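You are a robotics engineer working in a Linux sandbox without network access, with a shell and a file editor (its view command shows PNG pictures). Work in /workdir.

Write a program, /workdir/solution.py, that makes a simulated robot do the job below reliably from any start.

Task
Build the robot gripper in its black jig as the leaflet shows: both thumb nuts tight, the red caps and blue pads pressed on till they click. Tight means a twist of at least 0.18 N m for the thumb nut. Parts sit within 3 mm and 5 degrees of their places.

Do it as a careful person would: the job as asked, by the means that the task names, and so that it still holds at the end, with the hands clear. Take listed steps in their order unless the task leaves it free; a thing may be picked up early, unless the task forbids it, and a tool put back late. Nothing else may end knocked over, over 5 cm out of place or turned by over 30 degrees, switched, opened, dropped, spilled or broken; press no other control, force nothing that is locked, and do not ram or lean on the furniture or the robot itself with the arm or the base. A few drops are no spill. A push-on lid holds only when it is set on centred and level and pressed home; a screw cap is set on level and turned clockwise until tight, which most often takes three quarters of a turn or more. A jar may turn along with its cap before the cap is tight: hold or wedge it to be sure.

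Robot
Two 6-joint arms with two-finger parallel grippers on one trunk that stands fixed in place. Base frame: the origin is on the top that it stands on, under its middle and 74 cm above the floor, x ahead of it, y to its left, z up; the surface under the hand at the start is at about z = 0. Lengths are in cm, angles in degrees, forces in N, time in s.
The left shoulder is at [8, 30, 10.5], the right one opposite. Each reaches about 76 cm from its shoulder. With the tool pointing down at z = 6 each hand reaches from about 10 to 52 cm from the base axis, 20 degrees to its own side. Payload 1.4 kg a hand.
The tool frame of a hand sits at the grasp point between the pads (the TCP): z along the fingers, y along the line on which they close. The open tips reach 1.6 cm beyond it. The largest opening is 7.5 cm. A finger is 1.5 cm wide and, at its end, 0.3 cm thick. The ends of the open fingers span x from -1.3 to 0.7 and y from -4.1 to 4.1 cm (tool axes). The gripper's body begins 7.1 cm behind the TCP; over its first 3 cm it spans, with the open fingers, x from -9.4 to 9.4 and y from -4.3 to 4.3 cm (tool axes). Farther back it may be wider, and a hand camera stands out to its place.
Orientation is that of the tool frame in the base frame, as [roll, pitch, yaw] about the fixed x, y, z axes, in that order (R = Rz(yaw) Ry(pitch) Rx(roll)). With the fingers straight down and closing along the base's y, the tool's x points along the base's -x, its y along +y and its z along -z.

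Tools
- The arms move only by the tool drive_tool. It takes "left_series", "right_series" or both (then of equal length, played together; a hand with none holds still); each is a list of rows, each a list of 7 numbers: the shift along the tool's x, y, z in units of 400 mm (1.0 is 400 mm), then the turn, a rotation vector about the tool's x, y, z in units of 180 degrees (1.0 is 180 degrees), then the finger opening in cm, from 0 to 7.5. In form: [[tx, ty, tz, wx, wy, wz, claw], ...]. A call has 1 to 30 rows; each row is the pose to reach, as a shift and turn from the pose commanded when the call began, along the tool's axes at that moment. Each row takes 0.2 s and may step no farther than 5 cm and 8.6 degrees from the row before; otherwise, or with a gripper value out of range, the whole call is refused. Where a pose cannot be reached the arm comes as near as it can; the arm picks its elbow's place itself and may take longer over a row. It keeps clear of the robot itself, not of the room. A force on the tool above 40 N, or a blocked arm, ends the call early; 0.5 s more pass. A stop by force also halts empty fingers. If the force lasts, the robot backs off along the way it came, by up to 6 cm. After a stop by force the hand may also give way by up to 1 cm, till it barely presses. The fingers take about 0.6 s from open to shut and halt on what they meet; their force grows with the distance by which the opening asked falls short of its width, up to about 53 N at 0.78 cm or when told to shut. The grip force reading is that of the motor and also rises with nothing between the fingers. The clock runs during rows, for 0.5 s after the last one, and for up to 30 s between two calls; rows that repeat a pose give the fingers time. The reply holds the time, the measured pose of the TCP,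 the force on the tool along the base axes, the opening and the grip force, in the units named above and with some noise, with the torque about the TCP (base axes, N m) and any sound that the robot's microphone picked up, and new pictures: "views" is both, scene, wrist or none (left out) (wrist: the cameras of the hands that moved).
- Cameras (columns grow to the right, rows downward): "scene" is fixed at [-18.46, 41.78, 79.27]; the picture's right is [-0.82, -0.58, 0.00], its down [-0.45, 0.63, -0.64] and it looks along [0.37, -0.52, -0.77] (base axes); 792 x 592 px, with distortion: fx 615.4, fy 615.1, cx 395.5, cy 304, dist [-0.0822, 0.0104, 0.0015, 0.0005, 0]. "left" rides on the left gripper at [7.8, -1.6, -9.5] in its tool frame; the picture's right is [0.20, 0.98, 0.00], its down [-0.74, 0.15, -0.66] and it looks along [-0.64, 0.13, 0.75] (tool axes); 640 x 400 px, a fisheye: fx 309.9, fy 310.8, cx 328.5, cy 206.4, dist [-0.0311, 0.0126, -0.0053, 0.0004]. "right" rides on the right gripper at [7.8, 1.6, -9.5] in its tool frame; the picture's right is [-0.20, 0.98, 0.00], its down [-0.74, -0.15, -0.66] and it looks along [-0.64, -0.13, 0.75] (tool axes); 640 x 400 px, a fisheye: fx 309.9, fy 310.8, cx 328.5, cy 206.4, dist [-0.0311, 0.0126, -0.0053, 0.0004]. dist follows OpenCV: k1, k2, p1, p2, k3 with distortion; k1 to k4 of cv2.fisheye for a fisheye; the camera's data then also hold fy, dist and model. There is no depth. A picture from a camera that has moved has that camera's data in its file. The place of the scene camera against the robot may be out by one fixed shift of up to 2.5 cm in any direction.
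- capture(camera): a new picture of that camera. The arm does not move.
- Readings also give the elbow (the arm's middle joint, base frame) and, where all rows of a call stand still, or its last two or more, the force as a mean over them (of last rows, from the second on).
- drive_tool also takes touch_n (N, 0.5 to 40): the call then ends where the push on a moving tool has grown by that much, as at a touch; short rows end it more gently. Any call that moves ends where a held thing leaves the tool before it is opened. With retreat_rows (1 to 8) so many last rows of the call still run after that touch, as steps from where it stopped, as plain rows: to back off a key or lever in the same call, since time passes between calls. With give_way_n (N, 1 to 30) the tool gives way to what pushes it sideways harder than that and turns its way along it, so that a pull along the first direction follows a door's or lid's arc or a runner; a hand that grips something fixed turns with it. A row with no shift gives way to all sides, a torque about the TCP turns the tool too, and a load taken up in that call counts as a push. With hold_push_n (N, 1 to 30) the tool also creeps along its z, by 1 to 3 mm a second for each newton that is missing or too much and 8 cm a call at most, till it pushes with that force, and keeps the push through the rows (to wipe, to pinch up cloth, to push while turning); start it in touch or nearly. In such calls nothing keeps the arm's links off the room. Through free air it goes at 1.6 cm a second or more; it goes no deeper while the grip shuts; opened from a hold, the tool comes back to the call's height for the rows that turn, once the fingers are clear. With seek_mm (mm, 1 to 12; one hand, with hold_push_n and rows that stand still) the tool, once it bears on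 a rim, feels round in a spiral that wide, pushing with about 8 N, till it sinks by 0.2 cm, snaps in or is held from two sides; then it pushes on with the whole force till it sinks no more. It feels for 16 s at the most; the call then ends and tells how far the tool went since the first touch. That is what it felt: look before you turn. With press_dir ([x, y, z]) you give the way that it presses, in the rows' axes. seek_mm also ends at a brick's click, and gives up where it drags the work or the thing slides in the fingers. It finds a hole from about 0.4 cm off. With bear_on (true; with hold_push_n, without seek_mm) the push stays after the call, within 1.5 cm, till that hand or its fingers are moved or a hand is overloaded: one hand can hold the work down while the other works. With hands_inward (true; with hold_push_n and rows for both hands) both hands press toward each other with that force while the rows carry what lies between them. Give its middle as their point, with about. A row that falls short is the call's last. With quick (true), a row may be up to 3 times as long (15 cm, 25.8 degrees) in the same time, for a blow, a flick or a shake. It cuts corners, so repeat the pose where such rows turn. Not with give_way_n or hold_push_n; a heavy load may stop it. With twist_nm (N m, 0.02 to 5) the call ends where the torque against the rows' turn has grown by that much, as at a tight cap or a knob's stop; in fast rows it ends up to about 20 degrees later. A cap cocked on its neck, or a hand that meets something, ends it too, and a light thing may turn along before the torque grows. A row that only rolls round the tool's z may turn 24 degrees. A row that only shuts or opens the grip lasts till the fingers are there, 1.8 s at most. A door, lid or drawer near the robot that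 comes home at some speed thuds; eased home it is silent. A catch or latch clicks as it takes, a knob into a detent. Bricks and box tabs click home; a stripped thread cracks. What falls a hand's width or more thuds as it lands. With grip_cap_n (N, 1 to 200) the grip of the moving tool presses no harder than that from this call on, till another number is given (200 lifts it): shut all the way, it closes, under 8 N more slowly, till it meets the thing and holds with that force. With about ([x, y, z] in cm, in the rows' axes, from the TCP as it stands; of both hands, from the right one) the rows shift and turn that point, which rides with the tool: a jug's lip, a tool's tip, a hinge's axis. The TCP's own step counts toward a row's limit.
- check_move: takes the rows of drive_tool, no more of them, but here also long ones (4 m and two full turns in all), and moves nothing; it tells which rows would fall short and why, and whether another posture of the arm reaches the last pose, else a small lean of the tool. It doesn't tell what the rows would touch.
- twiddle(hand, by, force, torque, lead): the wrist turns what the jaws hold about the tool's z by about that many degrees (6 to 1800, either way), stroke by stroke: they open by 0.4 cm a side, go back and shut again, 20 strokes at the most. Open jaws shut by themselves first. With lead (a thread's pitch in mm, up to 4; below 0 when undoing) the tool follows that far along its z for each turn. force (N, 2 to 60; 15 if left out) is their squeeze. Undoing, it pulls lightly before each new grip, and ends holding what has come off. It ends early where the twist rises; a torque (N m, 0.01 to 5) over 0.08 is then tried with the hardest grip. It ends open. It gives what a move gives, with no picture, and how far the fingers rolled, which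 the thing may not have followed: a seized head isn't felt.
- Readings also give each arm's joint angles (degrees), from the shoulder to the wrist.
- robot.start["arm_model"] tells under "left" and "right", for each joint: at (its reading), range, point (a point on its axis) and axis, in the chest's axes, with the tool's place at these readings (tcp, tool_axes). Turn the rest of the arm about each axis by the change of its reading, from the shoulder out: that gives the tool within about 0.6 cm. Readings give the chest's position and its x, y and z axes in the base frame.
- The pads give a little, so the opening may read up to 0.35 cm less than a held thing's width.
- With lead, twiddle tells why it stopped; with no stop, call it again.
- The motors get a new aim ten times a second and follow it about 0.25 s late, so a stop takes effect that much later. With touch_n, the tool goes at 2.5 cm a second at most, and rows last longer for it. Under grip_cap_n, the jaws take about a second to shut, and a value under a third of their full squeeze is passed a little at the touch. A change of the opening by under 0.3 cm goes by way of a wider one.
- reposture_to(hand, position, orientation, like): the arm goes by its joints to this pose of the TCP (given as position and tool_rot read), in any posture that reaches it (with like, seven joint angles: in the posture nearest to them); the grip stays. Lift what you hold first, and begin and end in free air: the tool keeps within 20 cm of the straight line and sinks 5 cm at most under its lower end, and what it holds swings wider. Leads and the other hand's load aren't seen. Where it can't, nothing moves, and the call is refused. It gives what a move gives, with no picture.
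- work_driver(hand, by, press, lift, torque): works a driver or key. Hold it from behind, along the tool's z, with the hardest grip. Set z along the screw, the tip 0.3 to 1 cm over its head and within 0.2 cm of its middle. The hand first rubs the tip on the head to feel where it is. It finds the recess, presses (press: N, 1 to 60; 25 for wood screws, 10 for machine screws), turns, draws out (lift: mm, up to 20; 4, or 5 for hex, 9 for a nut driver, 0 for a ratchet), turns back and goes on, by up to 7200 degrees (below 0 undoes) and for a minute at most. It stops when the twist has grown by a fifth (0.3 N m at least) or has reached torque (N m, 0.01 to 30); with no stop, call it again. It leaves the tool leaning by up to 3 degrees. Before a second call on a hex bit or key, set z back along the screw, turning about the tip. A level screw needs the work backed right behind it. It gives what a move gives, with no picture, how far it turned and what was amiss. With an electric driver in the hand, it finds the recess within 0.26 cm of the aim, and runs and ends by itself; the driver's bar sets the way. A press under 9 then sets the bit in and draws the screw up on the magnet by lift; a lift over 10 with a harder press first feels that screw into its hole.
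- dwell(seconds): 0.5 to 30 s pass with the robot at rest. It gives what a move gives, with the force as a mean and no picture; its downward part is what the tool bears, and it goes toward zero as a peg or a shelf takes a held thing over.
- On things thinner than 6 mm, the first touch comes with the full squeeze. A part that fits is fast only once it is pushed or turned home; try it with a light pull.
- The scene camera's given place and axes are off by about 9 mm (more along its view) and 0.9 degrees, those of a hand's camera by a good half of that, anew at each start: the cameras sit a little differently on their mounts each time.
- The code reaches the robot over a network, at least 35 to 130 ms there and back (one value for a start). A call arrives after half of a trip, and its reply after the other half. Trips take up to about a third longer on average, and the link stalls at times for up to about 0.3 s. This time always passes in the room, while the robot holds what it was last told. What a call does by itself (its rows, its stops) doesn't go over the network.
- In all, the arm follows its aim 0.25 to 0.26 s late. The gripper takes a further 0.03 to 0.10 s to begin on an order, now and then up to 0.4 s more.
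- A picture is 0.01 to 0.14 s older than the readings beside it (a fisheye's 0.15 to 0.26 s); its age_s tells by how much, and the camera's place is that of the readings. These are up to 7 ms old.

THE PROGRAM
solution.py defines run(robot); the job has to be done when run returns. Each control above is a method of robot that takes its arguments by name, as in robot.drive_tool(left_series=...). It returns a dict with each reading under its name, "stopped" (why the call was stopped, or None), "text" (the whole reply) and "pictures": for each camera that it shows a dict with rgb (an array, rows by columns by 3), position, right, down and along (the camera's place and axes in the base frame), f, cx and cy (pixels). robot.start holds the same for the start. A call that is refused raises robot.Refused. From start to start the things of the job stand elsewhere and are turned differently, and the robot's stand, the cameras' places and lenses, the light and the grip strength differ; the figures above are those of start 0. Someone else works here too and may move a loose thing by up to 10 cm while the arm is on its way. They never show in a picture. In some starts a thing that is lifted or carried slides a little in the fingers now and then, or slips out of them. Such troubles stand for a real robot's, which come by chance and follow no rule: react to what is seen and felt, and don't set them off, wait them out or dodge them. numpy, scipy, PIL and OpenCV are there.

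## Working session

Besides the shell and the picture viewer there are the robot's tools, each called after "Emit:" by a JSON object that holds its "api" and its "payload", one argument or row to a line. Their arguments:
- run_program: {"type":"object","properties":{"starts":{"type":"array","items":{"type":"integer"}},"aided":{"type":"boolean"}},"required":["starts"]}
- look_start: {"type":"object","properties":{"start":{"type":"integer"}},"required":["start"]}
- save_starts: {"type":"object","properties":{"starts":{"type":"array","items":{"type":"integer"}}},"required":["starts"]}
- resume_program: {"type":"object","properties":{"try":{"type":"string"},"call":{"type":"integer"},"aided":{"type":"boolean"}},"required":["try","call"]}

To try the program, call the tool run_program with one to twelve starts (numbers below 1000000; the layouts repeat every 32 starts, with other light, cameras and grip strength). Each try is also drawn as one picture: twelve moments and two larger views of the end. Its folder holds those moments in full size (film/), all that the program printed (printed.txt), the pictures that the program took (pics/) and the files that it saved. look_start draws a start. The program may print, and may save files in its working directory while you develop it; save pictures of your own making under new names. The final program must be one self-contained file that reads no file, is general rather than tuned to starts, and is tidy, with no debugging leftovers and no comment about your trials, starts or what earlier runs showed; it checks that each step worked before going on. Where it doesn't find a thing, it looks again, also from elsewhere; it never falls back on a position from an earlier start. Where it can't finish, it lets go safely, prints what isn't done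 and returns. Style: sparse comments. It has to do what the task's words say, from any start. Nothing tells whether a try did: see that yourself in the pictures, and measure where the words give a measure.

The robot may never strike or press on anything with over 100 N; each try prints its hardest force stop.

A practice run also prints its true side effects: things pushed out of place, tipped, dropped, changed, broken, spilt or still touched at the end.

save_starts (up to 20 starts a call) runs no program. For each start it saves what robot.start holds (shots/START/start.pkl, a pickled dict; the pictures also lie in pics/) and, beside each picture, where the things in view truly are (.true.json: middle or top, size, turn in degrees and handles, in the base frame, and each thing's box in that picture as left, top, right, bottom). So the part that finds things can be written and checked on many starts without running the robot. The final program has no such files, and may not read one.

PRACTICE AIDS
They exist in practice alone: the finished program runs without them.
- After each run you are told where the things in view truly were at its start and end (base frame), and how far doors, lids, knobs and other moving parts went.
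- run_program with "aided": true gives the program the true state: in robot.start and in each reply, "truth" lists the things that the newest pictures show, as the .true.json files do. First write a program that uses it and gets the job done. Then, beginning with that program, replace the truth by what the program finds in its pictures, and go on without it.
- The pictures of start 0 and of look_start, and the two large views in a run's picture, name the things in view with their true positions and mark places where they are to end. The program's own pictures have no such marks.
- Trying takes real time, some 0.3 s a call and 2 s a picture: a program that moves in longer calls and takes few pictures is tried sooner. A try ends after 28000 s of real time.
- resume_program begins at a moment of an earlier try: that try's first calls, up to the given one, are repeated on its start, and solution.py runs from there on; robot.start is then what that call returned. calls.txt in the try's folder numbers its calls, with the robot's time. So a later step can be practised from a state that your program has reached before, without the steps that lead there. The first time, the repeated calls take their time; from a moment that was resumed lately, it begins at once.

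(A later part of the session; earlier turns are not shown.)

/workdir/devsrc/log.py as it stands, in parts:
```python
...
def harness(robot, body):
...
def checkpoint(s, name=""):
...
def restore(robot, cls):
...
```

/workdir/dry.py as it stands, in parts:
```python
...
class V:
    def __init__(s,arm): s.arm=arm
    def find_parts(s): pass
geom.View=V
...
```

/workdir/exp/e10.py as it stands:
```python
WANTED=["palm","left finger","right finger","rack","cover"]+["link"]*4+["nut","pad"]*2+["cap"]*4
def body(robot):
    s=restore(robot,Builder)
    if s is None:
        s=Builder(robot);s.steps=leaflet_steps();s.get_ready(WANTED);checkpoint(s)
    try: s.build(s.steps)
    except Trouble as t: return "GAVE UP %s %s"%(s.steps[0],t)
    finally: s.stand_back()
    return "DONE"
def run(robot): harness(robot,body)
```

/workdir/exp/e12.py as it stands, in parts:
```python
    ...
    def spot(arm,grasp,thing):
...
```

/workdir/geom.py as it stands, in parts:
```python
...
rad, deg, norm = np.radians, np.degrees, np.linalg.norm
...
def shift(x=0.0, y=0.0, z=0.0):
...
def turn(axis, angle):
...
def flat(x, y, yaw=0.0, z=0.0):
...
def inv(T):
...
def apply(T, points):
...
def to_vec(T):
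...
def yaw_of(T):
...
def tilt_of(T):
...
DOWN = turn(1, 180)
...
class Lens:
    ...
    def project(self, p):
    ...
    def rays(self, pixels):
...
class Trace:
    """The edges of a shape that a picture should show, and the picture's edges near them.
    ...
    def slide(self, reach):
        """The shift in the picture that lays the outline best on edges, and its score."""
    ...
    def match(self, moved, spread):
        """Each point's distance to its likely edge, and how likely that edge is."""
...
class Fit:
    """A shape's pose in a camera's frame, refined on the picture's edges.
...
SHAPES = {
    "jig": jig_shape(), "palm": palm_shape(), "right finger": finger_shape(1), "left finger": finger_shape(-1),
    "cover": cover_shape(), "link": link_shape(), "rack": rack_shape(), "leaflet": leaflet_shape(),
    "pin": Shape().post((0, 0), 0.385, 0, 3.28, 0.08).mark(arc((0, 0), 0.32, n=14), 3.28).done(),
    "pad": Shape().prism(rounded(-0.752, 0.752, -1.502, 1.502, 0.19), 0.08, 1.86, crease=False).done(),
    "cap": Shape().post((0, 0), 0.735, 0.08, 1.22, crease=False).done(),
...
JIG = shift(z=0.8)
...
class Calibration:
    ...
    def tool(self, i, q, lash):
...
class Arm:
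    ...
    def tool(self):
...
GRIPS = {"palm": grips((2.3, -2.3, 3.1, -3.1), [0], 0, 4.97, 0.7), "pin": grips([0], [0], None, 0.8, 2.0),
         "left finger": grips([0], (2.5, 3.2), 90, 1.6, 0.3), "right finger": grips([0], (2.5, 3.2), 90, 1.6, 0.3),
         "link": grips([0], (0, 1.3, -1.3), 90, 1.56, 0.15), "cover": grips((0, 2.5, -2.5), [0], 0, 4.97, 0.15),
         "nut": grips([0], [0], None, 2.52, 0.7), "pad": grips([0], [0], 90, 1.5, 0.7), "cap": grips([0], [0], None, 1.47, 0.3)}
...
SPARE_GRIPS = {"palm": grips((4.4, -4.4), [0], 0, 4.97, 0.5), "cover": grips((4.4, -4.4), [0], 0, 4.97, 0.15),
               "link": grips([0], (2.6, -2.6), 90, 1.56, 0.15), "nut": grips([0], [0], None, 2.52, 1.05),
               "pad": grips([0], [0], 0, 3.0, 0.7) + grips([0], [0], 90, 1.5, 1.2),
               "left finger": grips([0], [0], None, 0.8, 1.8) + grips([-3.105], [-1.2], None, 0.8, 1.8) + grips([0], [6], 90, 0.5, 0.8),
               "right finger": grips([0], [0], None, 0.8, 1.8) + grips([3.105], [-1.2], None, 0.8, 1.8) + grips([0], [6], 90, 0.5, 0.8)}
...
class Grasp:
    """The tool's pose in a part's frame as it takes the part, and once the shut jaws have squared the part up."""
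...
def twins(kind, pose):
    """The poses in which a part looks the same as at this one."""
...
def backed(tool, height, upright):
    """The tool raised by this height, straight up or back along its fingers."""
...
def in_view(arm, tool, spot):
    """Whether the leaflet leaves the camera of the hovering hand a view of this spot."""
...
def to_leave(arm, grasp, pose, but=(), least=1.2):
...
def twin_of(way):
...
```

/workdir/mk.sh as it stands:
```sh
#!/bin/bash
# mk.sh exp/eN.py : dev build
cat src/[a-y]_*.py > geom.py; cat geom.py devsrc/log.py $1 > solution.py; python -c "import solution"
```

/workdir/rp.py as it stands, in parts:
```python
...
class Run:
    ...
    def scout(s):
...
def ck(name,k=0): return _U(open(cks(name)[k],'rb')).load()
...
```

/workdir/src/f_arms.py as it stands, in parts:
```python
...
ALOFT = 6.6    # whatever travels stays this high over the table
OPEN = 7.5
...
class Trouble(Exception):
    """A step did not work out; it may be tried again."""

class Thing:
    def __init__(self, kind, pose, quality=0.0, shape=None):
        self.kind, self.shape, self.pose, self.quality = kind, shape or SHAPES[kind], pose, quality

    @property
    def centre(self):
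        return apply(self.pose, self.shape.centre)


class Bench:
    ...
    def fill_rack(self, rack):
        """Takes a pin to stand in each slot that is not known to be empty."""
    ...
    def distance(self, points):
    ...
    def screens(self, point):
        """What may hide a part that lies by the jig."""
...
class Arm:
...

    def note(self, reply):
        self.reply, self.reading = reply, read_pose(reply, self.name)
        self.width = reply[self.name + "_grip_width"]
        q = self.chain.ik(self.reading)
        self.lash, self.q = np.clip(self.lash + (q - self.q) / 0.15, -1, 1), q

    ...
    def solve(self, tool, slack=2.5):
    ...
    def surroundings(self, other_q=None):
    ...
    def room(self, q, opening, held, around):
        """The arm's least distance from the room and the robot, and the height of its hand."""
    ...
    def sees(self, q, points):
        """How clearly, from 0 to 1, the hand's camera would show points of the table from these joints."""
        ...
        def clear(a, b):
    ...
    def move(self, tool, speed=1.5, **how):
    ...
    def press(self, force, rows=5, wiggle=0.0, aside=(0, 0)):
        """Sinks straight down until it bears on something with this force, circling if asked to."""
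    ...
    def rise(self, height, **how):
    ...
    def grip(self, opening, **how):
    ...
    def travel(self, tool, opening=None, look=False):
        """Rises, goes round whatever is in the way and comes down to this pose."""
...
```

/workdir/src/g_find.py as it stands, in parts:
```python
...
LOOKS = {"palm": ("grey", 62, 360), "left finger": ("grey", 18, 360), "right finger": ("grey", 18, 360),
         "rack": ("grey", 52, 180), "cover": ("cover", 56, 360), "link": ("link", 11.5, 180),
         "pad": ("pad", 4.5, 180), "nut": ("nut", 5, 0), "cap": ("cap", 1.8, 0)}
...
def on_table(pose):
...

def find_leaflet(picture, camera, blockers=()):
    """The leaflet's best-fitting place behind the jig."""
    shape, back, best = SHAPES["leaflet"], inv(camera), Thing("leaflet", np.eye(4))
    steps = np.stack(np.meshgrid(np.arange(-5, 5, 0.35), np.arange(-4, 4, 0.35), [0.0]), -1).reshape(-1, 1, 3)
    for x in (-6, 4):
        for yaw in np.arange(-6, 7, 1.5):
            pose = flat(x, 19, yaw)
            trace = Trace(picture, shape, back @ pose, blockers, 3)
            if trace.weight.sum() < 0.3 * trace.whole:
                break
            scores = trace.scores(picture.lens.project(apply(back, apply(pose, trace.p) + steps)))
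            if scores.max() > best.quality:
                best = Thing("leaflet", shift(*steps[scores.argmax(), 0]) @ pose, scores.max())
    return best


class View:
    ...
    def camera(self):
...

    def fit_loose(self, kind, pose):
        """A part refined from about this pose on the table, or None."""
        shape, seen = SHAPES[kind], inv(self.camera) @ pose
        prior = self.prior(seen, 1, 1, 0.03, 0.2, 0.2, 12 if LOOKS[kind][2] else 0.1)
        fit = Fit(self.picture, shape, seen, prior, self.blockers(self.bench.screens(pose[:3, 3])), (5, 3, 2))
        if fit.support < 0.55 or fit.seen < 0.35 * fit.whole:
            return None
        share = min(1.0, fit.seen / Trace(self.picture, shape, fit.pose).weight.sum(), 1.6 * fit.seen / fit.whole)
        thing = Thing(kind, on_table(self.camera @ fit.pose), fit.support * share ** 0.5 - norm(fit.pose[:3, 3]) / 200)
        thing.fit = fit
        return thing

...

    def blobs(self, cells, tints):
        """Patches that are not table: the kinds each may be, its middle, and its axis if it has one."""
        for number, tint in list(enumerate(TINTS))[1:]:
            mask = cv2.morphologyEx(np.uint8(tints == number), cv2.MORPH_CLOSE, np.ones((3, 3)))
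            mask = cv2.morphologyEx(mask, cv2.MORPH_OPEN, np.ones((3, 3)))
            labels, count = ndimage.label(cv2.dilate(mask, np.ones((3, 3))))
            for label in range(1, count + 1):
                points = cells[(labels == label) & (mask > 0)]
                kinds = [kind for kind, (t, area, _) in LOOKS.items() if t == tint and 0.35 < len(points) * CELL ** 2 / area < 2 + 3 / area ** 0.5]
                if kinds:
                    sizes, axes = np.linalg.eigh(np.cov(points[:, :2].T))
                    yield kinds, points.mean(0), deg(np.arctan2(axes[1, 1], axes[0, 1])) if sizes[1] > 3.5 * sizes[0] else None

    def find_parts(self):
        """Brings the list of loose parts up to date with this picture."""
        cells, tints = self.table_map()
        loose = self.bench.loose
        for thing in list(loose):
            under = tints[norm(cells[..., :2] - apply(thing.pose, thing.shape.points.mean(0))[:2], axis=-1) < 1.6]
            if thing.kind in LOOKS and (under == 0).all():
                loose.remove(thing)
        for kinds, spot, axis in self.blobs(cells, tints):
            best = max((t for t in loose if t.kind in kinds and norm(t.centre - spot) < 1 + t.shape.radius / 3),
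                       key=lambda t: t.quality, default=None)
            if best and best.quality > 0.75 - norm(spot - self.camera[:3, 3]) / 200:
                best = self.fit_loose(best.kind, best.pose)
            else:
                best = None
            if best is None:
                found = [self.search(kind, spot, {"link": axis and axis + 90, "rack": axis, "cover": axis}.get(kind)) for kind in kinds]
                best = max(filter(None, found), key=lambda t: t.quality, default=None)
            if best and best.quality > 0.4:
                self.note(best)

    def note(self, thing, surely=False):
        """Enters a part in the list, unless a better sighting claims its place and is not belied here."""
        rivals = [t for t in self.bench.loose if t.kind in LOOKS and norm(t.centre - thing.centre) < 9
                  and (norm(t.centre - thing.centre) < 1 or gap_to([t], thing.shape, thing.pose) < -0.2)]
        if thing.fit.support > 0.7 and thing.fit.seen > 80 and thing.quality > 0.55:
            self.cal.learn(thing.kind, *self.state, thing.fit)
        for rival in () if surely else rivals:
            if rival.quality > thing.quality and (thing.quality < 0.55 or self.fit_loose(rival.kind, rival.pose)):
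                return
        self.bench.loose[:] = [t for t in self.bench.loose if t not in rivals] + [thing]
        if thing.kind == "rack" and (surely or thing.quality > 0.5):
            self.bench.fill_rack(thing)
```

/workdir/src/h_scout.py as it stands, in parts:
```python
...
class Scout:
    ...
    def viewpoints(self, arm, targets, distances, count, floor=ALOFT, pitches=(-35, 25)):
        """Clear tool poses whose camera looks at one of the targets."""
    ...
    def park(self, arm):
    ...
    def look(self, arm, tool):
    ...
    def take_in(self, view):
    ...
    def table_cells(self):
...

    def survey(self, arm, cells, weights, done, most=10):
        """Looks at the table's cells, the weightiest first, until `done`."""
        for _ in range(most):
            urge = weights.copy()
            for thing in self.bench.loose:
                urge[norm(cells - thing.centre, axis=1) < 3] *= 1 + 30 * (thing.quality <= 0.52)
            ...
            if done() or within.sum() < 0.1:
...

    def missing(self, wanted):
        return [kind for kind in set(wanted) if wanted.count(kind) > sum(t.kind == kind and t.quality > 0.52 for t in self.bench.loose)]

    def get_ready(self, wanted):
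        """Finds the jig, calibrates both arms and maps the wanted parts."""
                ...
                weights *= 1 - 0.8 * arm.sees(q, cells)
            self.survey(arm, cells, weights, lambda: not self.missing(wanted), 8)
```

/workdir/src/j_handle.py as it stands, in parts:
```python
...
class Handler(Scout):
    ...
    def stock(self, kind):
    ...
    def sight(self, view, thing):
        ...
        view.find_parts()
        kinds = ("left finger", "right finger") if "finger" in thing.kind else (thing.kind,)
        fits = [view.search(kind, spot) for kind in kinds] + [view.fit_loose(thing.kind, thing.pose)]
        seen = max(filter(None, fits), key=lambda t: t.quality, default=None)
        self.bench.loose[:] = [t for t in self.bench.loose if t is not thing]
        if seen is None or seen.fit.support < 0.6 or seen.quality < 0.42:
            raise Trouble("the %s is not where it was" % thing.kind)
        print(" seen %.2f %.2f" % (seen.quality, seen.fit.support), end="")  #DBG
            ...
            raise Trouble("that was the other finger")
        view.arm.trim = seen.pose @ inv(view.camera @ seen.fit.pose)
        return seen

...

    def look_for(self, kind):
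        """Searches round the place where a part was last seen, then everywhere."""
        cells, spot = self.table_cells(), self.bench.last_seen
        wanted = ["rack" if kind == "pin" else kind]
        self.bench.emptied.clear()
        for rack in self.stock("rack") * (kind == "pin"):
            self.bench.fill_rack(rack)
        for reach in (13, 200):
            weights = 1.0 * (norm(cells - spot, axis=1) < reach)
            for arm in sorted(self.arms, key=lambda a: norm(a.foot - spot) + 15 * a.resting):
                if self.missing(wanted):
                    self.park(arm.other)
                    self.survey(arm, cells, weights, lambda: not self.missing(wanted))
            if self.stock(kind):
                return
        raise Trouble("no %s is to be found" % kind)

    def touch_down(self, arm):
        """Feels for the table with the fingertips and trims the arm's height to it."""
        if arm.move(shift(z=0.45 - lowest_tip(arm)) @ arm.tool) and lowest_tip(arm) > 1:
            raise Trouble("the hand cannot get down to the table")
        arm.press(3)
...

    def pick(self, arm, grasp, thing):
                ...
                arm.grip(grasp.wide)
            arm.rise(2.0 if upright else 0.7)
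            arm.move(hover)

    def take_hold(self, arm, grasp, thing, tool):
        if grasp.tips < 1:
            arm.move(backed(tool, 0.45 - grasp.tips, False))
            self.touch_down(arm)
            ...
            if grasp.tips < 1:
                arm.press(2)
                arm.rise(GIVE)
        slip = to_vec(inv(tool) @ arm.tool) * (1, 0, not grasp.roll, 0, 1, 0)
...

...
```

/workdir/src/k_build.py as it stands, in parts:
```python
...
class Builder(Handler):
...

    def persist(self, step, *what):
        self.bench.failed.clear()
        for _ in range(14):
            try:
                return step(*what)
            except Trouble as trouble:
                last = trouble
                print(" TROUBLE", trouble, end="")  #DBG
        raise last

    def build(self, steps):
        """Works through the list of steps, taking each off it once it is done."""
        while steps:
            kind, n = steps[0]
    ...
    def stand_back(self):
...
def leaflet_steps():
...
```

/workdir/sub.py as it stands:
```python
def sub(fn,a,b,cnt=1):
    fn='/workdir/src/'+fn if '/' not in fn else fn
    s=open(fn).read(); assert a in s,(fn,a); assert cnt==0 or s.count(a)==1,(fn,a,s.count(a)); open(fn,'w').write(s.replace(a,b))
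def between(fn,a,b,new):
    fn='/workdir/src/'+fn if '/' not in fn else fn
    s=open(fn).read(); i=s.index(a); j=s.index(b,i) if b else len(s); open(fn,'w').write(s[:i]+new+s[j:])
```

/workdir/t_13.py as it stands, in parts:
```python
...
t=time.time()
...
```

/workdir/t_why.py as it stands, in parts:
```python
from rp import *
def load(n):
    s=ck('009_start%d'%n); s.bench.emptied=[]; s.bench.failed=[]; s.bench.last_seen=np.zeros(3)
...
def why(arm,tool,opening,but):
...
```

View /workdir/v/a.png

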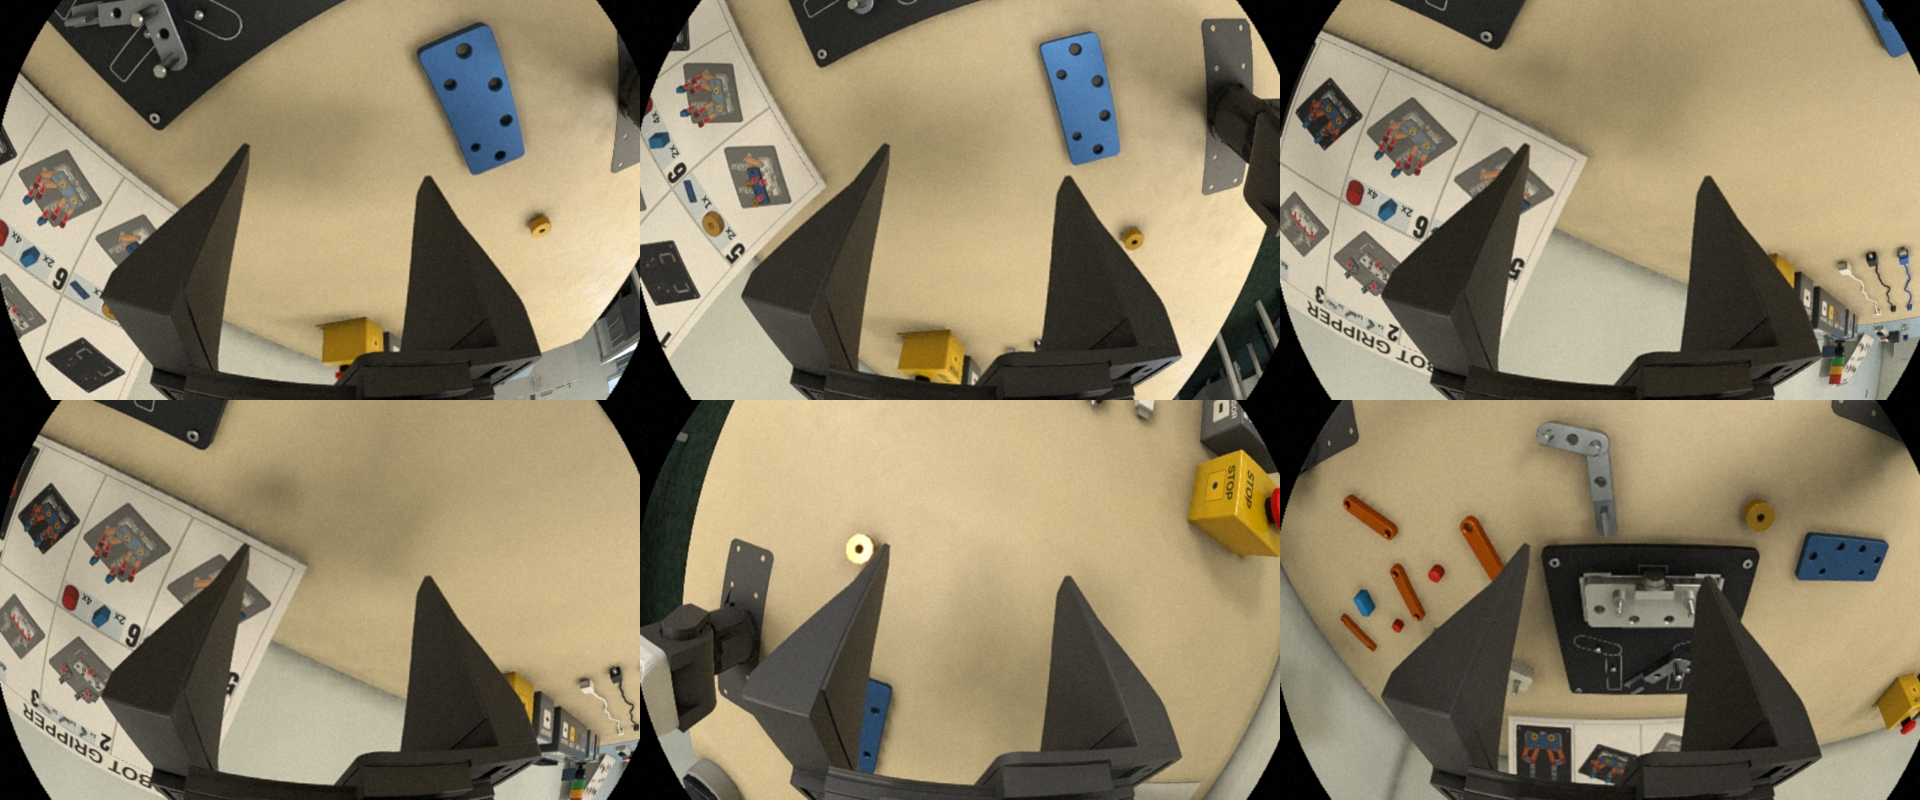

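```bash
cd /workdir && python - <<'E'
from sub import *
between('g_find.py','    def fit_loose(self, kind, pose):','    def blobs(self','''    def fit_loose(self, kind, pose, perched=False):
        """A part refined from about this pose, flat on the table or perched on other things; or None."""
        shape, seen, spin = SHAPES[kind], inv(self.camera) @ pose, 12 if LOOKS[kind][2] else 0.1
        prior = self.prior(seen, 1, 1, *((0.8, 10, 10) if perched else (0.03, 0.2, 0.2)), spin)
        blockers = self.blockers(self.bench.screens(pose[:3, 3]), -0.3 if perched else 0.12)
        fit = Fit(self.picture, shape, seen, prior, blockers, (8, 5, 3, 2)[not perched:])
        if fit.support < 0.55 or fit.seen < 0.35 * fit.whole:
            return None
        share = min(1.0, fit.seen / Trace(self.picture, shape, fit.pose).weight.sum(), 1.6 * fit.seen / fit.whole)
        pose = self.camera @ fit.pose
        thing = Thing(kind, pose if perched else on_table(pose), fit.support * share ** 0.5 - norm(fit.pose[:3, 3]) / 200)
        thing.fit, thing.perched = fit, perched
        return thing

    def matches(self, kind, spot, yaws, reach):
        """Level poses within reach of a spot at which a part's outline lies on edges, each after its score."""
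        shape, back, found = SHAPES[kind], inv(self.camera), []
        reach = int(np.clip(reach * self.picture.lens.f[0] / norm(apply(back, spot)), 5, 55))
        blockers = self.blockers(self.bench.screens(spot))
        for yaw in yaws:
            pose = flat(*spot[:2], yaw, spot[2]) @ shift(*-shape.points[:, :2].mean(0))
            trace = Trace(self.picture, shape, back @ pose, blockers, 2 if shape.radius > 3 else 1)
            if trace.weight.sum() > 0.25 * trace.whole:
                step, score = trace.slide(reach)
                centre = apply(pose, shape.centre)
                ray = self.camera[:3, :3] @ self.picture.lens.rays(self.picture.lens.project(apply(back, centre)) + step)
                moved = self.camera[:3, 3] + ray * (centre[2] - self.camera[2, 3]) / ray[2]
                found.append((score, shift(*moved - centre) @ pose))
        return sorted(found, key=lambda match: -match[0])

    def search(self, kind, spot, axis=None):
        """The best fit of this kind of part near a spot on the table, at any turn or along an axis."""
        yaws = all_yaws(kind) if axis is None else [a + axis + b for a in range(0, LOOKS[kind][2], 180) for b in range(-16, 17, 4)]
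        tries = self.matches(kind, np.r_[spot[:2], 0], yaws, 0.5 + SHAPES[kind].radius / 3)
        return likeliest(self.fit_loose(kind, pose) for _, pose in tries[:4])

    def find_perched(self, kind, cells):
        """Looks over these cells for a part that has fallen on the jig or on other parts."""
        things, fits = [self.bench.jig, *self.bench.built, *self.bench.loose], []
        cells = cells[self.arm.sees(self.state[1], cells * (1, 1, 0) + (0, 0, 5.5)) > 0.5]
        for xy in np.unique(np.round(cells[:, :2] / 6) * 6, axis=0):
            tops = [apply(t.pose, t.shape.points)[:, 2].max() for t in things if t.shape.distance(apply(inv(t.pose), [(*xy, 1)]))[0] < 4]
            tries = [m for z in np.arange(0.4, max(tops, default=0), 0.8) for m in self.matches(kind, np.r_[xy, z], all_yaws(kind), 3.3)]
            fits += [self.fit_loose(kind, pose, True) for _, pose in sorted(tries, key=lambda match: -match[0])[:4]]
        self.all_fits = fits  #DBG
        best = likeliest(t for t in fits if t and self.is_perched(t))
        if best and best.quality > 0.45:
            self.note(best)

    def is_perched(self, thing):
        """Whether a part could truly lie like this, and is none of those already built in."""
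        lowest = apply(thing.pose, thing.shape.points)[:, 2].min()
        return lowest > -0.4 and tilt_of(thing.pose) < 40 and all(norm(t.centre - thing.centre) > 1.5 for t in self.bench.built if t.kind == thing.kind)

''')
sub('g_find.py','''def find_leaflet(''','''def all_yaws(kind):
    return np.arange(0, LOOKS[kind][2] or 1, 8.0 if SHAPES[kind].radius > 3 else 15.0)


def likeliest(things):
    return max(filter(None, things), key=lambda t: t.quality, default=None)


def find_leaflet(''')
between('g_find.py','            best = max((t for t in loose if t.kind in kinds','    def note(self','''            best = likeliest(t for t in loose if t.kind in kinds and norm(t.centre - spot) < 1 + t.shape.radius / 3)
            known = best and best.quality > 0.75 - norm(spot - self.camera[:3, 3]) / 200
            best = known and self.fit_loose(best.kind, best.pose, best.perched) or likeliest(
                self.search(kind, spot, {"link": axis and axis + 90, "rack": axis, "cover": axis}.get(kind)) for kind in kinds)
            if best and best.quality > 0.4:
                self.note(best)

''')
sub('g_find.py','if thing.fit.support > 0.7 and thing.fit.seen > 80 and thing.quality > 0.55:','if thing.fit.support > 0.7 and thing.fit.seen > 80 and thing.quality > 0.55 and not thing.perched:')
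sub('g_find.py','self.fit_loose(rival.kind, rival.pose))','self.fit_loose(rival.kind, rival.pose, rival.perched))')
sub('f_arms.py','''class Thing:
    def __init__''','''class Thing:
    perched = False     # whether it lies on other things rather than flat on the table

    def __init__''')
E
./mk.sh exp/e10.py; cat > t_per.py <<'E'
from rp import *
r=Run('020_start239'); sc=r.scout(); k0=ck('020_start239',-1); sc.bench.built=k0.bench.built; sc.bench.leaflet.pose=r.log['leaflet']; sc.bench.leaflet.shape=SHAPES['leaflet']
cells=np.array([(x,y,0.) for x in range(-12,13,3) for y in range(-12,13,3)])
for k,v in enumerate(r.log['views']):
    if v[0][0]<105 or v[0][0]>200: continue
    sc.bench.loose[:]=[]
    view=r.view(sc,k); t=time.process_time(); view.find_perched('left finger',cells)
    F=sorted(filter(None,view.all_fits),key=lambda t:-t.quality)
    if view.all_fits: print(v[0],len(view.all_fits),'%.1fs'%(time.process_time()-t),[('%.2f %.2f'%(t.quality,t.fit.support),to_vec(t.pose).round(1).tolist()) for t in F[:3]])
E
python t_per.py
```

```text
(105, 'left') 44 4.2s [('0.51 0.72', [-3.1, 2.6, 0.8, 0.3, 0.6, -42.9]), ('0.51 0.72', [-3.1, 2.6, 0.8, 0.3, 0.6, -42.9]), ('0.51 0.71', [-3.1, 2.6, 0.8, 0.3, 0.6, -42.9])]
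(106, 'left') 32 3.1s []
(107, 'left') 24 2.3s []
(108, 'left') 24 2.0s []
(111, 'left') 48 9.4s []
(112, 'left') 52 7.7s [('0.52 0.78', [-3.2, 2.4, 0.8, 1.1, -0.2, -43.5]), ('0.51 0.78', [-2.6, 1.3, 1.8, -1.9, 1.2, -40.0]), ('0.51 0.77', [-2.4, 1.0, 2.1, -2.7, 1.6, -39.0])]
(113, 'left') 48 8.6s [('0.52 0.72', [-4.1, 2.8, 1.4, 0.2, 1.1, -43.2]), ('0.52 0.72', [-4.2, 2.9, 1.6, 0.3, 1.3, -43.1]), ('0.52 0.72', [-4.2, 2.9, 1.6, 0.3, 1.3, -43.2])]
(114, 'left') 24 4.5s []
(115, 'left') 24 2.0s []
(117, 'left') 52 5.8s [('0.61 0.75', [-3.1, 2.7, 0.6, 1.5, 1.2, -43.0]), ('0.61 0.75', [-3.1, 2.6, 0.7, 1.2, 1.3, -43.0]), ('0.61 0.75', [-3.1, 2.7, 0.6, 1.5, 1.0, -43.0])]
(118, 'left') 4 0.5s []
(122, 'right') 8 0.7s []
(124, 'right') 36 6.7s []
(127, 'left') 36 3.6s [('0.34 0.61', [-3.4, 1.8, 1.0, -3.5, -13.9, 3.6]), ('0.34 0.61', [-3.4, 1.8, 1.1, -3.8, -13.5, 3.5]), ('0.33 0.61', [-3.4, 1.8, 1.1, -4.5, -12.7, 3.7])]
(128, 'left') 40 3.8s [('0.62 0.75', [-3.0, 2.5, 0.6, -0.7, -2.6, -42.8]), ('0.62 0.75', [-3.0, 2.5, 0.6, -0.7, -2.4, -42.7]), ('0.62 0.75', [-3.0, 2.5, 0.6, -0.7, -2.4, -42.7])]
(129, 'left') 76 12.1s [('0.31 0.57', [-4.4, 1.2, 1.1, 0.9, -1.6, -1.7]), ('0.31 0.57', [-4.4, 1.2, 1.1, 0.8, -1.7, -1.7]), ('0.26 0.57', [14.8, -14.0, 1.2, -13.6, -31.9, 3.5])]
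(130, 'left') 60 7.9s [('0.61 0.74', [-3.1, 2.5, 0.8, 0.9, 0.8, -42.6]), ('0.61 0.74', [-3.1, 2.5, 0.8, 0.9, 0.9, -42.7]), ('0.60 0.74', [-3.1, 2.5, 0.8, 1.0, 0.8, -42.7])]
(133, 'left') 32 7.2s []
(136, 'left') 80 12.6s []
(138, 'left') 60 5.7s [('0.63 0.76', [-3.1, 2.4, 0.8, 0.8, 0.3, -43.0]), ('0.63 0.76', [-3.1, 2.4, 0.8, 0.7, 0.3, -43.0]), ('0.63 0.76', [-3.1, 2.4, 0.8, 0.7, 0.3, -43.0])]
(140, 'left') 52 7.3s []
(141, 'left') 36 8.0s [('0.51 0.78', [-3.1, 2.4, 0.6, 1.5, 0.2, -43.9]), ('0.45 0.80', [-3.2, 2.4, 0.7, 1.1, 1.4, -43.2]), ('0.39 0.65', [-3.3, 2.4, 2.0, 1.2, 37.0, -36.1])]
(147, 'right') 40 5.4s [('0.29 0.75', [-3.0, 2.3, 1.0, 2.0, -0.5, -43.1]), ('0.29 0.74', [-2.8, 1.9, 1.4, 2.2, -1.4, -43.8]), ('0.29 0.74', [-2.8, 1.8, 1.4, 2.1, -1.4, -43.7])]
(149, 'left') 40 2.7s []
(150, 'left') 60 6.1s [('0.59 0.73', [-3.1, 2.6, 0.6, 1.3, 0.9, -42.8]), ('0.59 0.73', [-3.1, 2.6, 0.6, 1.3, 0.9, -42.8]), ('0.59 0.73', [-3.1, 2.6, 0.6, 1.3, 0.9, -42.8])]
(151, 'left') 24 1.6s []
(152, 'left') 60 4.3s [('0.66 0.76', [-3.1, 2.5, 0.8, 0.4, 0.4, -42.8]), ('0.66 0.76', [-3.1, 2.5, 0.8, 0.5, 0.4, -42.8]), ('0.65 0.76', [-3.1, 2.5, 0.7, 0.5, 0.5, -42.8])]
(154, 'left') 8 0.5s []
(155, 'left') 24 2.2s []
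(156, 'left') 60 4.4s [('0.59 0.72', [-3.2, 2.7, 0.5, 3.5, 3.5, -43.4]), ('0.58 0.77', [-3.1, 2.5, 0.7, 1.5, 1.8, -42.9]), ('0.58 0.77', [-3.1, 2.5, 0.7, 1.4, 1.7, -42.8])]
(158, 'left') 64 5.4s [('0.56 0.73', [-3.3, 2.5, 0.7, 0.8, 0.8, -42.8]), ('0.56 0.73', [-3.2, 2.4, 0.8, 0.7, 0.9, -42.6]), ('0.56 0.73', [-3.2, 2.4, 0.9, 0.5, 1.0, -42.3])]
(159, 'left') 16 1.4s []
(160, 'left') 16 0.9s []
(170, 'right') 80 8.2s [('0.60 0.78', [-3.4, 2.6, 0.6, -0.3, 0.2, -42.6]), ('0.59 0.78', [-3.4, 2.6, 0.6, -0.3, 0.2, -42.6]), ('0.59 0.78', [-3.3, 2.5, 0.7, -0.2, 0.0, -42.7])]
(173, 'left') 52 5.5s [('0.24 0.58', [-4.8, 1.8, 2.7, 2.8, -18.4, 5.7])]
(174, 'left') 60 6.4s [('0.48 0.67', [-3.2, 2.5, 0.9, 0.2, 0.4, -42.9]), ('0.48 0.68', [-3.1, 2.5, 0.9, 0.3, 0.3, -42.9]), ('0.47 0.67', [-3.0, 2.5, 0.8, 0.3, 0.2, -42.9])]
(175, 'left') 40 2.6s [('0.29 0.62', [3.6, 2.2, 1.0, 7.4, -12.4, -111.9]), ('0.29 0.62', [3.6, 2.3, 1.1, 7.5, -12.4, -111.9]), ('0.27 0.62', [3.6, 2.2, 0.8, 7.5, -12.5, -112.2])]
(178, 'left') 16 1.0s []
(179, 'left') 16 1.3s []
(181, 'left') 52 6.0s []
(182, 'left') 72 5.9s [('0.57 0.73', [-3.2, 2.5, 0.7, 0.6, 0.7, -42.7]), ('0.57 0.73', [-3.2, 2.5, 0.7, 0.5, 0.7, -42.7]), ('0.57 0.73', [-3.2, 2.5, 0.7, 0.6, 0.7, -42.7])]
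(184, 'left') 44 5.2s [('0.47 0.68', [-3.0, 2.6, 0.8, 1.0, 0.4, -42.8]), ('0.47 0.68', [-3.1, 2.6, 0.7, 1.0, 0.5, -42.9]), ('0.47 0.68', [-3.0, 2.3, 1.0, 0.6, 0.4, -42.6])]
(185, 'left') 60 3.3s [('0.68 0.80', [-3.1, 2.5, 0.7, 1.8, 1.6, -43.2]), ('0.68 0.80', [-3.1, 2.5, 0.6, 1.9, 1.5, -43.2]), ('0.68 0.80', [-3.1, 2.5, 0.6, 1.9, 1.5, -43.2])]
(193, 'right') 12 0.7s []
(196, 'left') 60 5.7s [('0.62 0.74', [-3.1, 2.5, 0.8, 1.0, 0.4, -43.2]), ('0.56 0.73', [-3.1, 2.5, 0.8, 0.9, 0.4, -43.2]), ('0.56 0.73', [-3.1, 2.5, 0.8, 1.0, 0.4, -43.2])]
(197, 'left') 36 2.2s [('0.60 0.72', [-3.0, 2.6, 0.7, -1.0, -2.6, -42.5]), ('0.60 0.72', [-3.0, 2.6, 0.7, -1.0, -2.6, -42.5]), ('0.60 0.72', [-3.1, 2.6, 0.8, -1.1, -2.5, -42.5])]
(198, 'left') 44 2.3s [('0.51 0.75', [-2.8, 2.7, 0.4, 0.1, -2.4, -42.9]), ('0.50 0.72', [-2.9, 2.6, 0.5, -0.6, -2.9, -42.8])]
(199, 'left') 40 2.3s [('0.44 0.62', [-4.0, 1.7, -0.2, 9.3, 9.2, -1.2])]
```

```bash
cd /workdir && python - <<'E'
from sub import *
sub('g_find.py','''        pose = self.camera @ fit.pose
        thing = Thing(kind, pose if perched else on_table(pose), fit.support * share ** 0.5 - norm(fit.pose[:3, 3]) / 200)
''','''        pose = self.rested(shape, self.camera @ fit.pose) if perched else on_table(self.camera @ fit.pose)
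        thing = Thing(kind, pose, fit.support * share ** 0.5 - norm(fit.pose[:3, 3]) / 200)
''')
sub('g_find.py','''    def matches(self''','''    def rested(self, shape, pose):
        """The pose, brought nearer along the line of sight if it sinks a little into the table or the jig."""
        points, sight = apply(pose, shape.points), self.camera[:3, 3] - apply(pose, shape.centre)
        sunk = -min(0, points[:, 2].min(), SHAPES["jig"].distance(points - JIG[:3, 3]).min())
        return shift(*sight / sight[2] * min(sunk, 0.3)) @ pose

    def matches(self''')
sub('g_find.py','lowest > -0.4','lowest > -0.2')
sub('g_find.py','best.quality > 0.45:\n            self.note(best)\n\n    def is_','best.quality > 0.46:\n            self.note(best)\n\n    def is_')
between('j_handle.py','        kinds = ("left finger", "right finger") if','        self.bench.loose[:] = [t for t in self.bench.loose if t is not thing]\n        if seen is None','''        kinds = ("left finger", "right finger") if "finger" in thing.kind else (thing.kind,)
        seen = likeliest([view.search(kind, spot) for kind in kinds] + [view.fit_loose(thing.kind, thing.pose)])
        if thing.perched or thing.shape.radius > 3:
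            perched = likeliest(view.fit_loose(thing.kind, shift(z=z) @ thing.pose, True) for z in (0, 0.6, -0.6)[:1 + 2 * thing.perched])
            seen = perched if perched and (not seen or perched.quality > seen.quality + 0.08) else seen
''')
sub('j_handle.py','''        view.arm.trim = seen.pose @ inv(view.camera @ seen.fit.pose)
''','''        if seen.perched: print(" perched", to_vec(seen.pose), end="")  #DBG
        view.arm.trim = np.eye(4) if seen.perched else seen.pose @ inv(view.camera @ seen.fit.pose)
''')
between('j_handle.py','    def look_for(self, kind):','    def touch_down','''    def look_for(self, kind):
        """Searches round the place where a part was last seen, then everywhere."""
        spot, sought = self.bench.last_seen, "rack" if kind == "pin" else kind
        cells = np.vstack([self.table_cells(), [(x, y, 5.5) for x, y in product(range(-9, 10, 3), repeat=2)]])
        self.bench.emptied.clear()
        for rack in self.stock("rack") * (kind == "pin"):
            self.bench.fill_rack(rack)
        for reach in (13, 200):
            near = cells[norm((cells - spot)[:, :2], axis=1) < reach]
            weights = np.ones(len(near))
            for arm in sorted(self.arms, key=lambda a: norm(a.foot - spot) + 15 * a.resting):
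                if self.missing([sought]):
                    self.park(arm.other)
                    for view in self.survey(arm, near, weights, [sought]):
                        if self.missing([sought]) and sought != "rack":
                            view.find_perched(sought, near)
            if self.stock(kind):
                return
        raise Lost("no %s is to be found" % kind)

''')
between('h_scout.py','    def survey(self','    def missing(self','''    def survey(self, arm, cells, weights, wanted):
        """Looks at cells, the weightiest first, until the wanted parts are known; yields each view."""
        for _ in range(9):
            urge = weights.copy()
            for thing in self.bench.loose:
                urge[norm((cells - thing.centre)[:, :2], axis=1) < 3] *= 1 + 30 * (thing.quality <= 0.52)
            within = urge * (norm(cells - arm.foot, axis=1) < 78)
            if not self.missing(wanted) or within.sum() < 0.1:
                return
            targets = cells[self.rng.choice(len(cells), 40, p=within / within.sum())]
            options = self.viewpoints(arm, targets, (20, 38), 30, ALOFT + 1.5 * bool(self.bench.built), (-35, 35))
            sights = [arm.sees(q, cells) for _, q in options]
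            gains = [urge @ s / (1 + abs(q - arm.q).max() / 400) for s, (_, q) in zip(sights, options)]
            if not options or max(gains) < 0.04 * urge.sum():
                return
            k = int(np.argmax(gains))
            view = self.look(arm, options[k][0])
            weights *= 1 - sights[k] * (1 if view else 0.5)
            if view:
                self.take_in(view)
                yield view

''')
sub('h_scout.py','''            self.survey(arm, cells, weights, lambda: not self.missing(wanted), 8)''','''            list(self.survey(arm, cells, weights, wanted))''')
sub('f_arms.py','''class Thing:''','''class Lost(Trouble):
    """A part was looked for everywhere, in vain."""


class Thing:''')
sub('j_handle.py','''            arm.rise(2.0 if upright else 0.7)''','''            arm.rise(2.0 if upright or thing.perched else 0.7)''')
sub('j_handle.py','''        if grasp.tips < 1:
            arm.move(backed(tool, 0.45''','''        low = grasp.tips < 1 and not thing.perched
        if low:
            arm.move(backed(tool, 0.45''')
sub('j_handle.py','''            if grasp.tips < 1:
                arm.press(2)''','''            if low:
                arm.press(2)''')
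between('k_build.py','    def persist(self','    def build(self','''    def persist(self, step, *what):
        self.bench.failed.clear()
        patience = 14
        while True:
            try:
                return step(*what)
            except Trouble as trouble:
                print(" TROUBLE", trouble, end="")  #DBG
                patience -= 4 if isinstance(trouble, Lost) else 1
                if patience <= 0:
                    raise

''')
E
cat > exp/e14.py <<'E'
# drop test: palm, fingers and cover are let fall over the jig
WANTED=["palm","left finger","right finger","rack","cover"]+["link"]*4
class Dropper(Builder):
    def insert(s,arm,grasp,seat):
        k=arm.held.kind; s.drops=getattr(s,'drops',{})
        if k in ("palm","left finger","right finger","cover") and s.drops.get(k,0)<(2 if k!='cover' else 3):
            aimed=twin_of(to_leave(arm,grasp,seat,(),0.05)); r=s.r2
            for _ in range(50):
                d=r.uniform(-8,8,2); P=shift(*d,0)@aimed@turn(2,r.uniform(-50,50)); P[2,3]=r.uniform(5,9)
                T=P@inv(arm.held.pose); q=arm.solve(T,4)
                if q is not None and arm.room(q,OPEN,arm.held,arm.surroundings())[0]>2: break
            arm.travel(T); s.drops[k]=s.drops.get(k,0)+1
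            arm.held=None; arm.grip(min(OPEN,grasp.width+2)); s.bench.last_seen=P[:3,3]*(1,1,0)+np.r_[r.normal(size=2)*3,0]
            print("\n  DROP",k,to_vec(P),s.robot.n,end=""); raise Trouble("dropped")
        return super().insert(arm,grasp,seat)
def body(robot):
    s=restore(robot,Dropper)
    if s is None:
        s=Dropper(robot);s.steps=leaflet_steps()[:12];s.get_ready(WANTED);s.r2=np.random.default_rng(int(abs(s.cal.stand[0,3])*1000));checkpoint(s)
    try: s.build(s.steps)
    except Trouble as t: return "GAVE UP %s %s"%(s.steps[0],t)
    finally: s.stand_back()
    return "DONE"
def run(robot): harness(robot,body)
E
./mk.sh exp/e14.py; sed -i 's/^def load(n):/def load(n):\n    if n>=100 or not glob.glob("runs\/009_start%d\/redet.pkl"%n):\n        d=[d for d in sorted(glob.glob("runs\/0*_start%d"%n)) if glob.glob(d+"\/ck_*")][-1]\n        s=ck(os.path.basename(d)); s.bench.emptied=[]; s.bench.failed=[]; s.bench.last_seen=np.zeros(3); s.bench.built=[]\n        for a in sorted(s.arms,key=lambda a:-norm(a.foot[:2])): s.choose_rest(a); a.q=a.rest; a.reading=a.chain.fk(a.q)\n        return s/' t_why.py; nproc; ls runs | grep -E "^0(17|18)"
```

```text
2
017_start1
017_start12
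017_start13
017_start4
017_start6
017_start8
018_start10
018_start13
018_start14
018_start16
018_start17
018_start18
018_start19
018_start21
018_start22
018_start25
018_start26
018_start27
```

```bash
cd /workdir && (timeout 550 python dry.py 231 235 239 237 226 > v/d1.txt 2>&1 & timeout 550 python dry.py 10 248 233 26 247 > v/d2.txt 2>&1; wait); cat v/d1.txt v/d2.txt | cut -c1-250
```

```text
all, kind, n)
                                                              ~~~~~~~~~~~~^^^^^^^^^^^^^^^^^^^^^^^
  File "/workdir/geom.py", line 1989, in persist
    return step(*what)
  File "/workdir/geom.py", line 1941, in install
    arm, grasp, thing = self.way_to(kind, seatings)
                        ~~~~~~~~~~~^^^^^^^^^^^^^^^^
  File "/workdir/geom.py", line 1758, in way_to
    self.look_for(kind)
    ~~~~~~~~~~~~~^^^^^^
  File "/workdir/geom.py", line 1591, in look_for
    view.find_perched(sought, near)
    ^^^^^^^^^^^^^^^^^
AttributeError: 'V' object has no attribute 'find_perched'

231 left [('pad', 1)] relays 3 spans [[0, 205], [0, 205]] calls 346 rows 1393 cpu 8 [' the pad cannot be reached']
235 left [] relays 1 spans [[20, 205], [205, 205]] calls 406 rows 1740 cpu 11 []
239 left [] relays 2 spans [[205, 205], [205, 65]] calls 433 rows 1908 cpu 12 []
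237 left [] relays 5 spans [[0, 205], [30, 205]] calls 486 rows 2098 cpu 15 []
226 left [] relays 2 spans [[0, 205], [0, 205]] calls 431 rows 1875 cpu 10 []
10 left [] relays 5 spans [[205, 0], [205, 0]] calls 474 rows 1970 cpu 13 []
248 left [] relays 6 spans [[205, 205], [205, 70]] calls 502 rows 2128 cpu 14 []
233 left [] relays 1 spans [[35, 205], [205, 205]] calls 409 rows 1761 cpu 11 []
26 left [] relays 4 spans [[0, 205], [40, 205]] calls 461 rows 2043 cpu 12 []
247 left [] relays 1 spans [[205, 205], [205, 45]] calls 413 rows 1829 cpu 12 []
```

```bash
cd /workdir && sed -i 's/    def find_parts(s): pass/    def find_parts(s): pass\n    def find_perched(s,*a): pass/' dry.py; tail -5 v/dry231.txt | cut -c1-200; python - <<'E'
from t_why import *
s=load(231); print([(t.kind,t.centre[:2].round(1).tolist(),round(yaw_of(t.pose)),round(t.quality,2)) for t in s.bench.loose if t.kind=='pad'],[a.rest.round() for a in s.arms],[a.foot for a in s.arms])
E
python t_why.py 231 7
```

```text
nut right p0 r0 s0 w2.5 [-26.   8.] touch 0.00 width 2.52 creep [0.  0.  0.1]
   [stop twist] 205 nip [0.4 0.4]  410
nut right p0 r0 s0 w2.5 [-4. 14.] touch 0.00 width 2.52 creep [-0.01 -0.02  0.1 ]
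   [stop twist] 205 nip [0.4 0.4]  410
pad right p15 r0 s0 w1.5 [ 7. 14.] touch 0.00 width 1.50 creep [-0.   -0.01  0.1 ] TROUBLE the pad cannot be reached
[('pad', [7.0, 13.6], 34, np.float64(0.71)), ('pad', [25.2, 26.8], 159, np.float64(0.67))] [array([ 0.,  5., 82., 76., -0.,  0.]), array([-105.,    4.,   82.,   83.,   -3.,   -0.])] [array([-64.03, -25.88,   9.95]), array([ -3.85, -28.5 ,  10.37])]
231 leaflet [ 0.4 19.9] 0.0 feet [array([-64.03, -25.88]), array([ -3.85, -28.5 ])] pole [-34.15 -33.08]
   link [  2.7 -20.7] 174.0 20 ["((7.4), 'r', 1.56, 0, 0, 33)"]
   pad [25.2 26.8] 159.0 0 []
      left r103.6 rel-52 ('ik-90', 3.0, 37, 20, 33)
      right r62.5 rel-83 ('leaf-0.8/26', 1.5, 37, 20, -18)
7 leaflet [ 0.4  20.25] 0.0 feet [array([-64.07, -26.02]), array([ -3.9 , -28.55])] pole [-34.2  -33.17]
   link [  2.6 -20.8] 173.0 20 ["((7.3), 'r', 1.56, 0, 0, 33)"]
```

```bash
cd /workdir && cat t_13.py; cat > t_far.py <<'E'
from t_why import *
import geom
for n,kind in ((231,'pad'),(7,'pad'),(237,'cap'),(13,'cap')):
    s=load(n); th=max((t for t in s.bench.loose if t.kind==kind),key=lambda t:t.centre[1]); print(n,th.centre,yaw_of(th.pose),'leaflet',s.bench.leaflet.pose[:2,3],yaw_of(s.bench.leaflet.pose),[(t.kind,t.centre[:2].round()) for t in s.bench.near(th.centre,8,[th])])
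    a=s.arms[1]; out=[]
    for spot,yaw,width,tips in GRIPS[kind]+SPARE_GRIPS.get(kind,[]):
      for pitch in (15,22,30,37,45,52,60):
        for roll in (0,10,20,30,40,-10,-20,-30,-40):
          for skew in ((0,-18,18,-33,33) if yaw is not None else (0,)):
            for y in ([yaw,yaw+180] if yaw is not None else [0]):
              g=Grasp(kind,spot,y,width,tips,pitch,roll,skew)
              if g.wide>7.5: continue
              b=max(why(a,tw@g.tool,g.wide,[th])+(in_view(a,tw@g.tool,th.pose[:3,3]),round(yaw_of(tw@g.tool@DOWN))) for tw in twins(kind,th.pose))
              if b[0]>99.5: out.append((round(b[0]-100,2),b[1:],width,tips,pitch,roll,skew,g.fits()))
    for o in sorted(out,key=lambda o:(-o[-1],-o[0]))[:5]+sorted(out,key=lambda o:-o[0])[:6]: print('   ',str(o).replace('np.float64','').replace('np.',''))
E
python t_far.py
```

```text
from t_why import *
s=ck('018_start13',-1); s.__class__=Builder; s.bench.failed=[]
t=time.time()
for c,_,a,g,th in s.rough_ways(s.stock('cap'))[:10]:
    b=to_take(a,g,th.pose,[th],0.1); print(round(c,1),a.name,g.pitch,g.roll,g.skew,round(yaw_of(b[1])),why(a,b[1]@g.tool,g.wide,[th]))
print(time.time()-t)
for k in GRIPS: print(k,sum(g.fits() for g in grasps(k,True)),Counter((g.width,g.roll,g.skew) for g in grasps(k,True) if g.fits() and g.pitch==0 and g.roll>=0 and g.skew>=0).keys())
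231 [25.2  26.81  0.97] 158.80484083454306 leaflet [ 0.4 19.9] 0.0 []Traceback (most recent call last):
  File "/workdir/t_far.py", line 15, in <module>
    for o in sorted(out,key=lambda o:(-o[-1],-o[0]))[:5]+sorted(out,key=lambda o:-o[0])[:6]: print('   ',str(o).replace('np.float64','').replace('np.',''))
             ~~~~~~^^^^^^^^^^^^^^^^^^^^^^^^^^^^^^^^^
  File "/workdir/t_far.py", line 15, in <lambda>
    for o in sorted(out,key=lambda o:(-o[-1],-o[0]))[:5]+sorted(out,key=lambda o:-o[0])[:6]: print('   ',str(o).replace('np.float64','').replace('np.',''))
                                      ^^^^^^
TypeError: The numpy boolean negative, the `-` operator, is not supported, use the `~` operator or the logical_not function instead.
```

Emit:
{"api": "look_start", "payload": {
  "start": 7
}}

```text
time: 0.0
left_position: [39.95, 29.61, 10.73]
left_tool_rot: [-179.7, -0.7, -180.0]
left_contact_force: [-0.3, 0.7, -0.8]
left_torque: [-0.03, 0.0, 0.0]
left_grip_width: 7.49
left_finger_force: 0.1
left_joint angles: [0.4, 25.6, 0.0, 77.2, 77.8, 89.7, 0.4]
left_elbow: [19.39, 29.9, 34.32]
right_position: [15.9, -54.31, 12.49]
right_tool_rot: [-178.8, -0.4, 179.8]
right_contact_force: [-0.5, -0.8, -0.2]
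right_torque: [-0.01, -0.01, -0.03]
right_grip_width: 7.49
right_finger_force: 0.0
right_joint angles: [-58.9, 1.4, 0.0, 103.3, 74.5, 91.0, -58.8]
right_elbow: [7.39, -32.31, 36.89]
chest position: [-0.0, -0.0, 10.49]
chest axes: [[1.0, 0.0, 0.0], [0.0, 1.0, 0.0], [0.0, 0.0, 1.0]]
pictures: runs/022_start7/pics/000_scene.png, runs/022_start7/pics/000_right.png, runs/022_start7/pics/000_left.png
```

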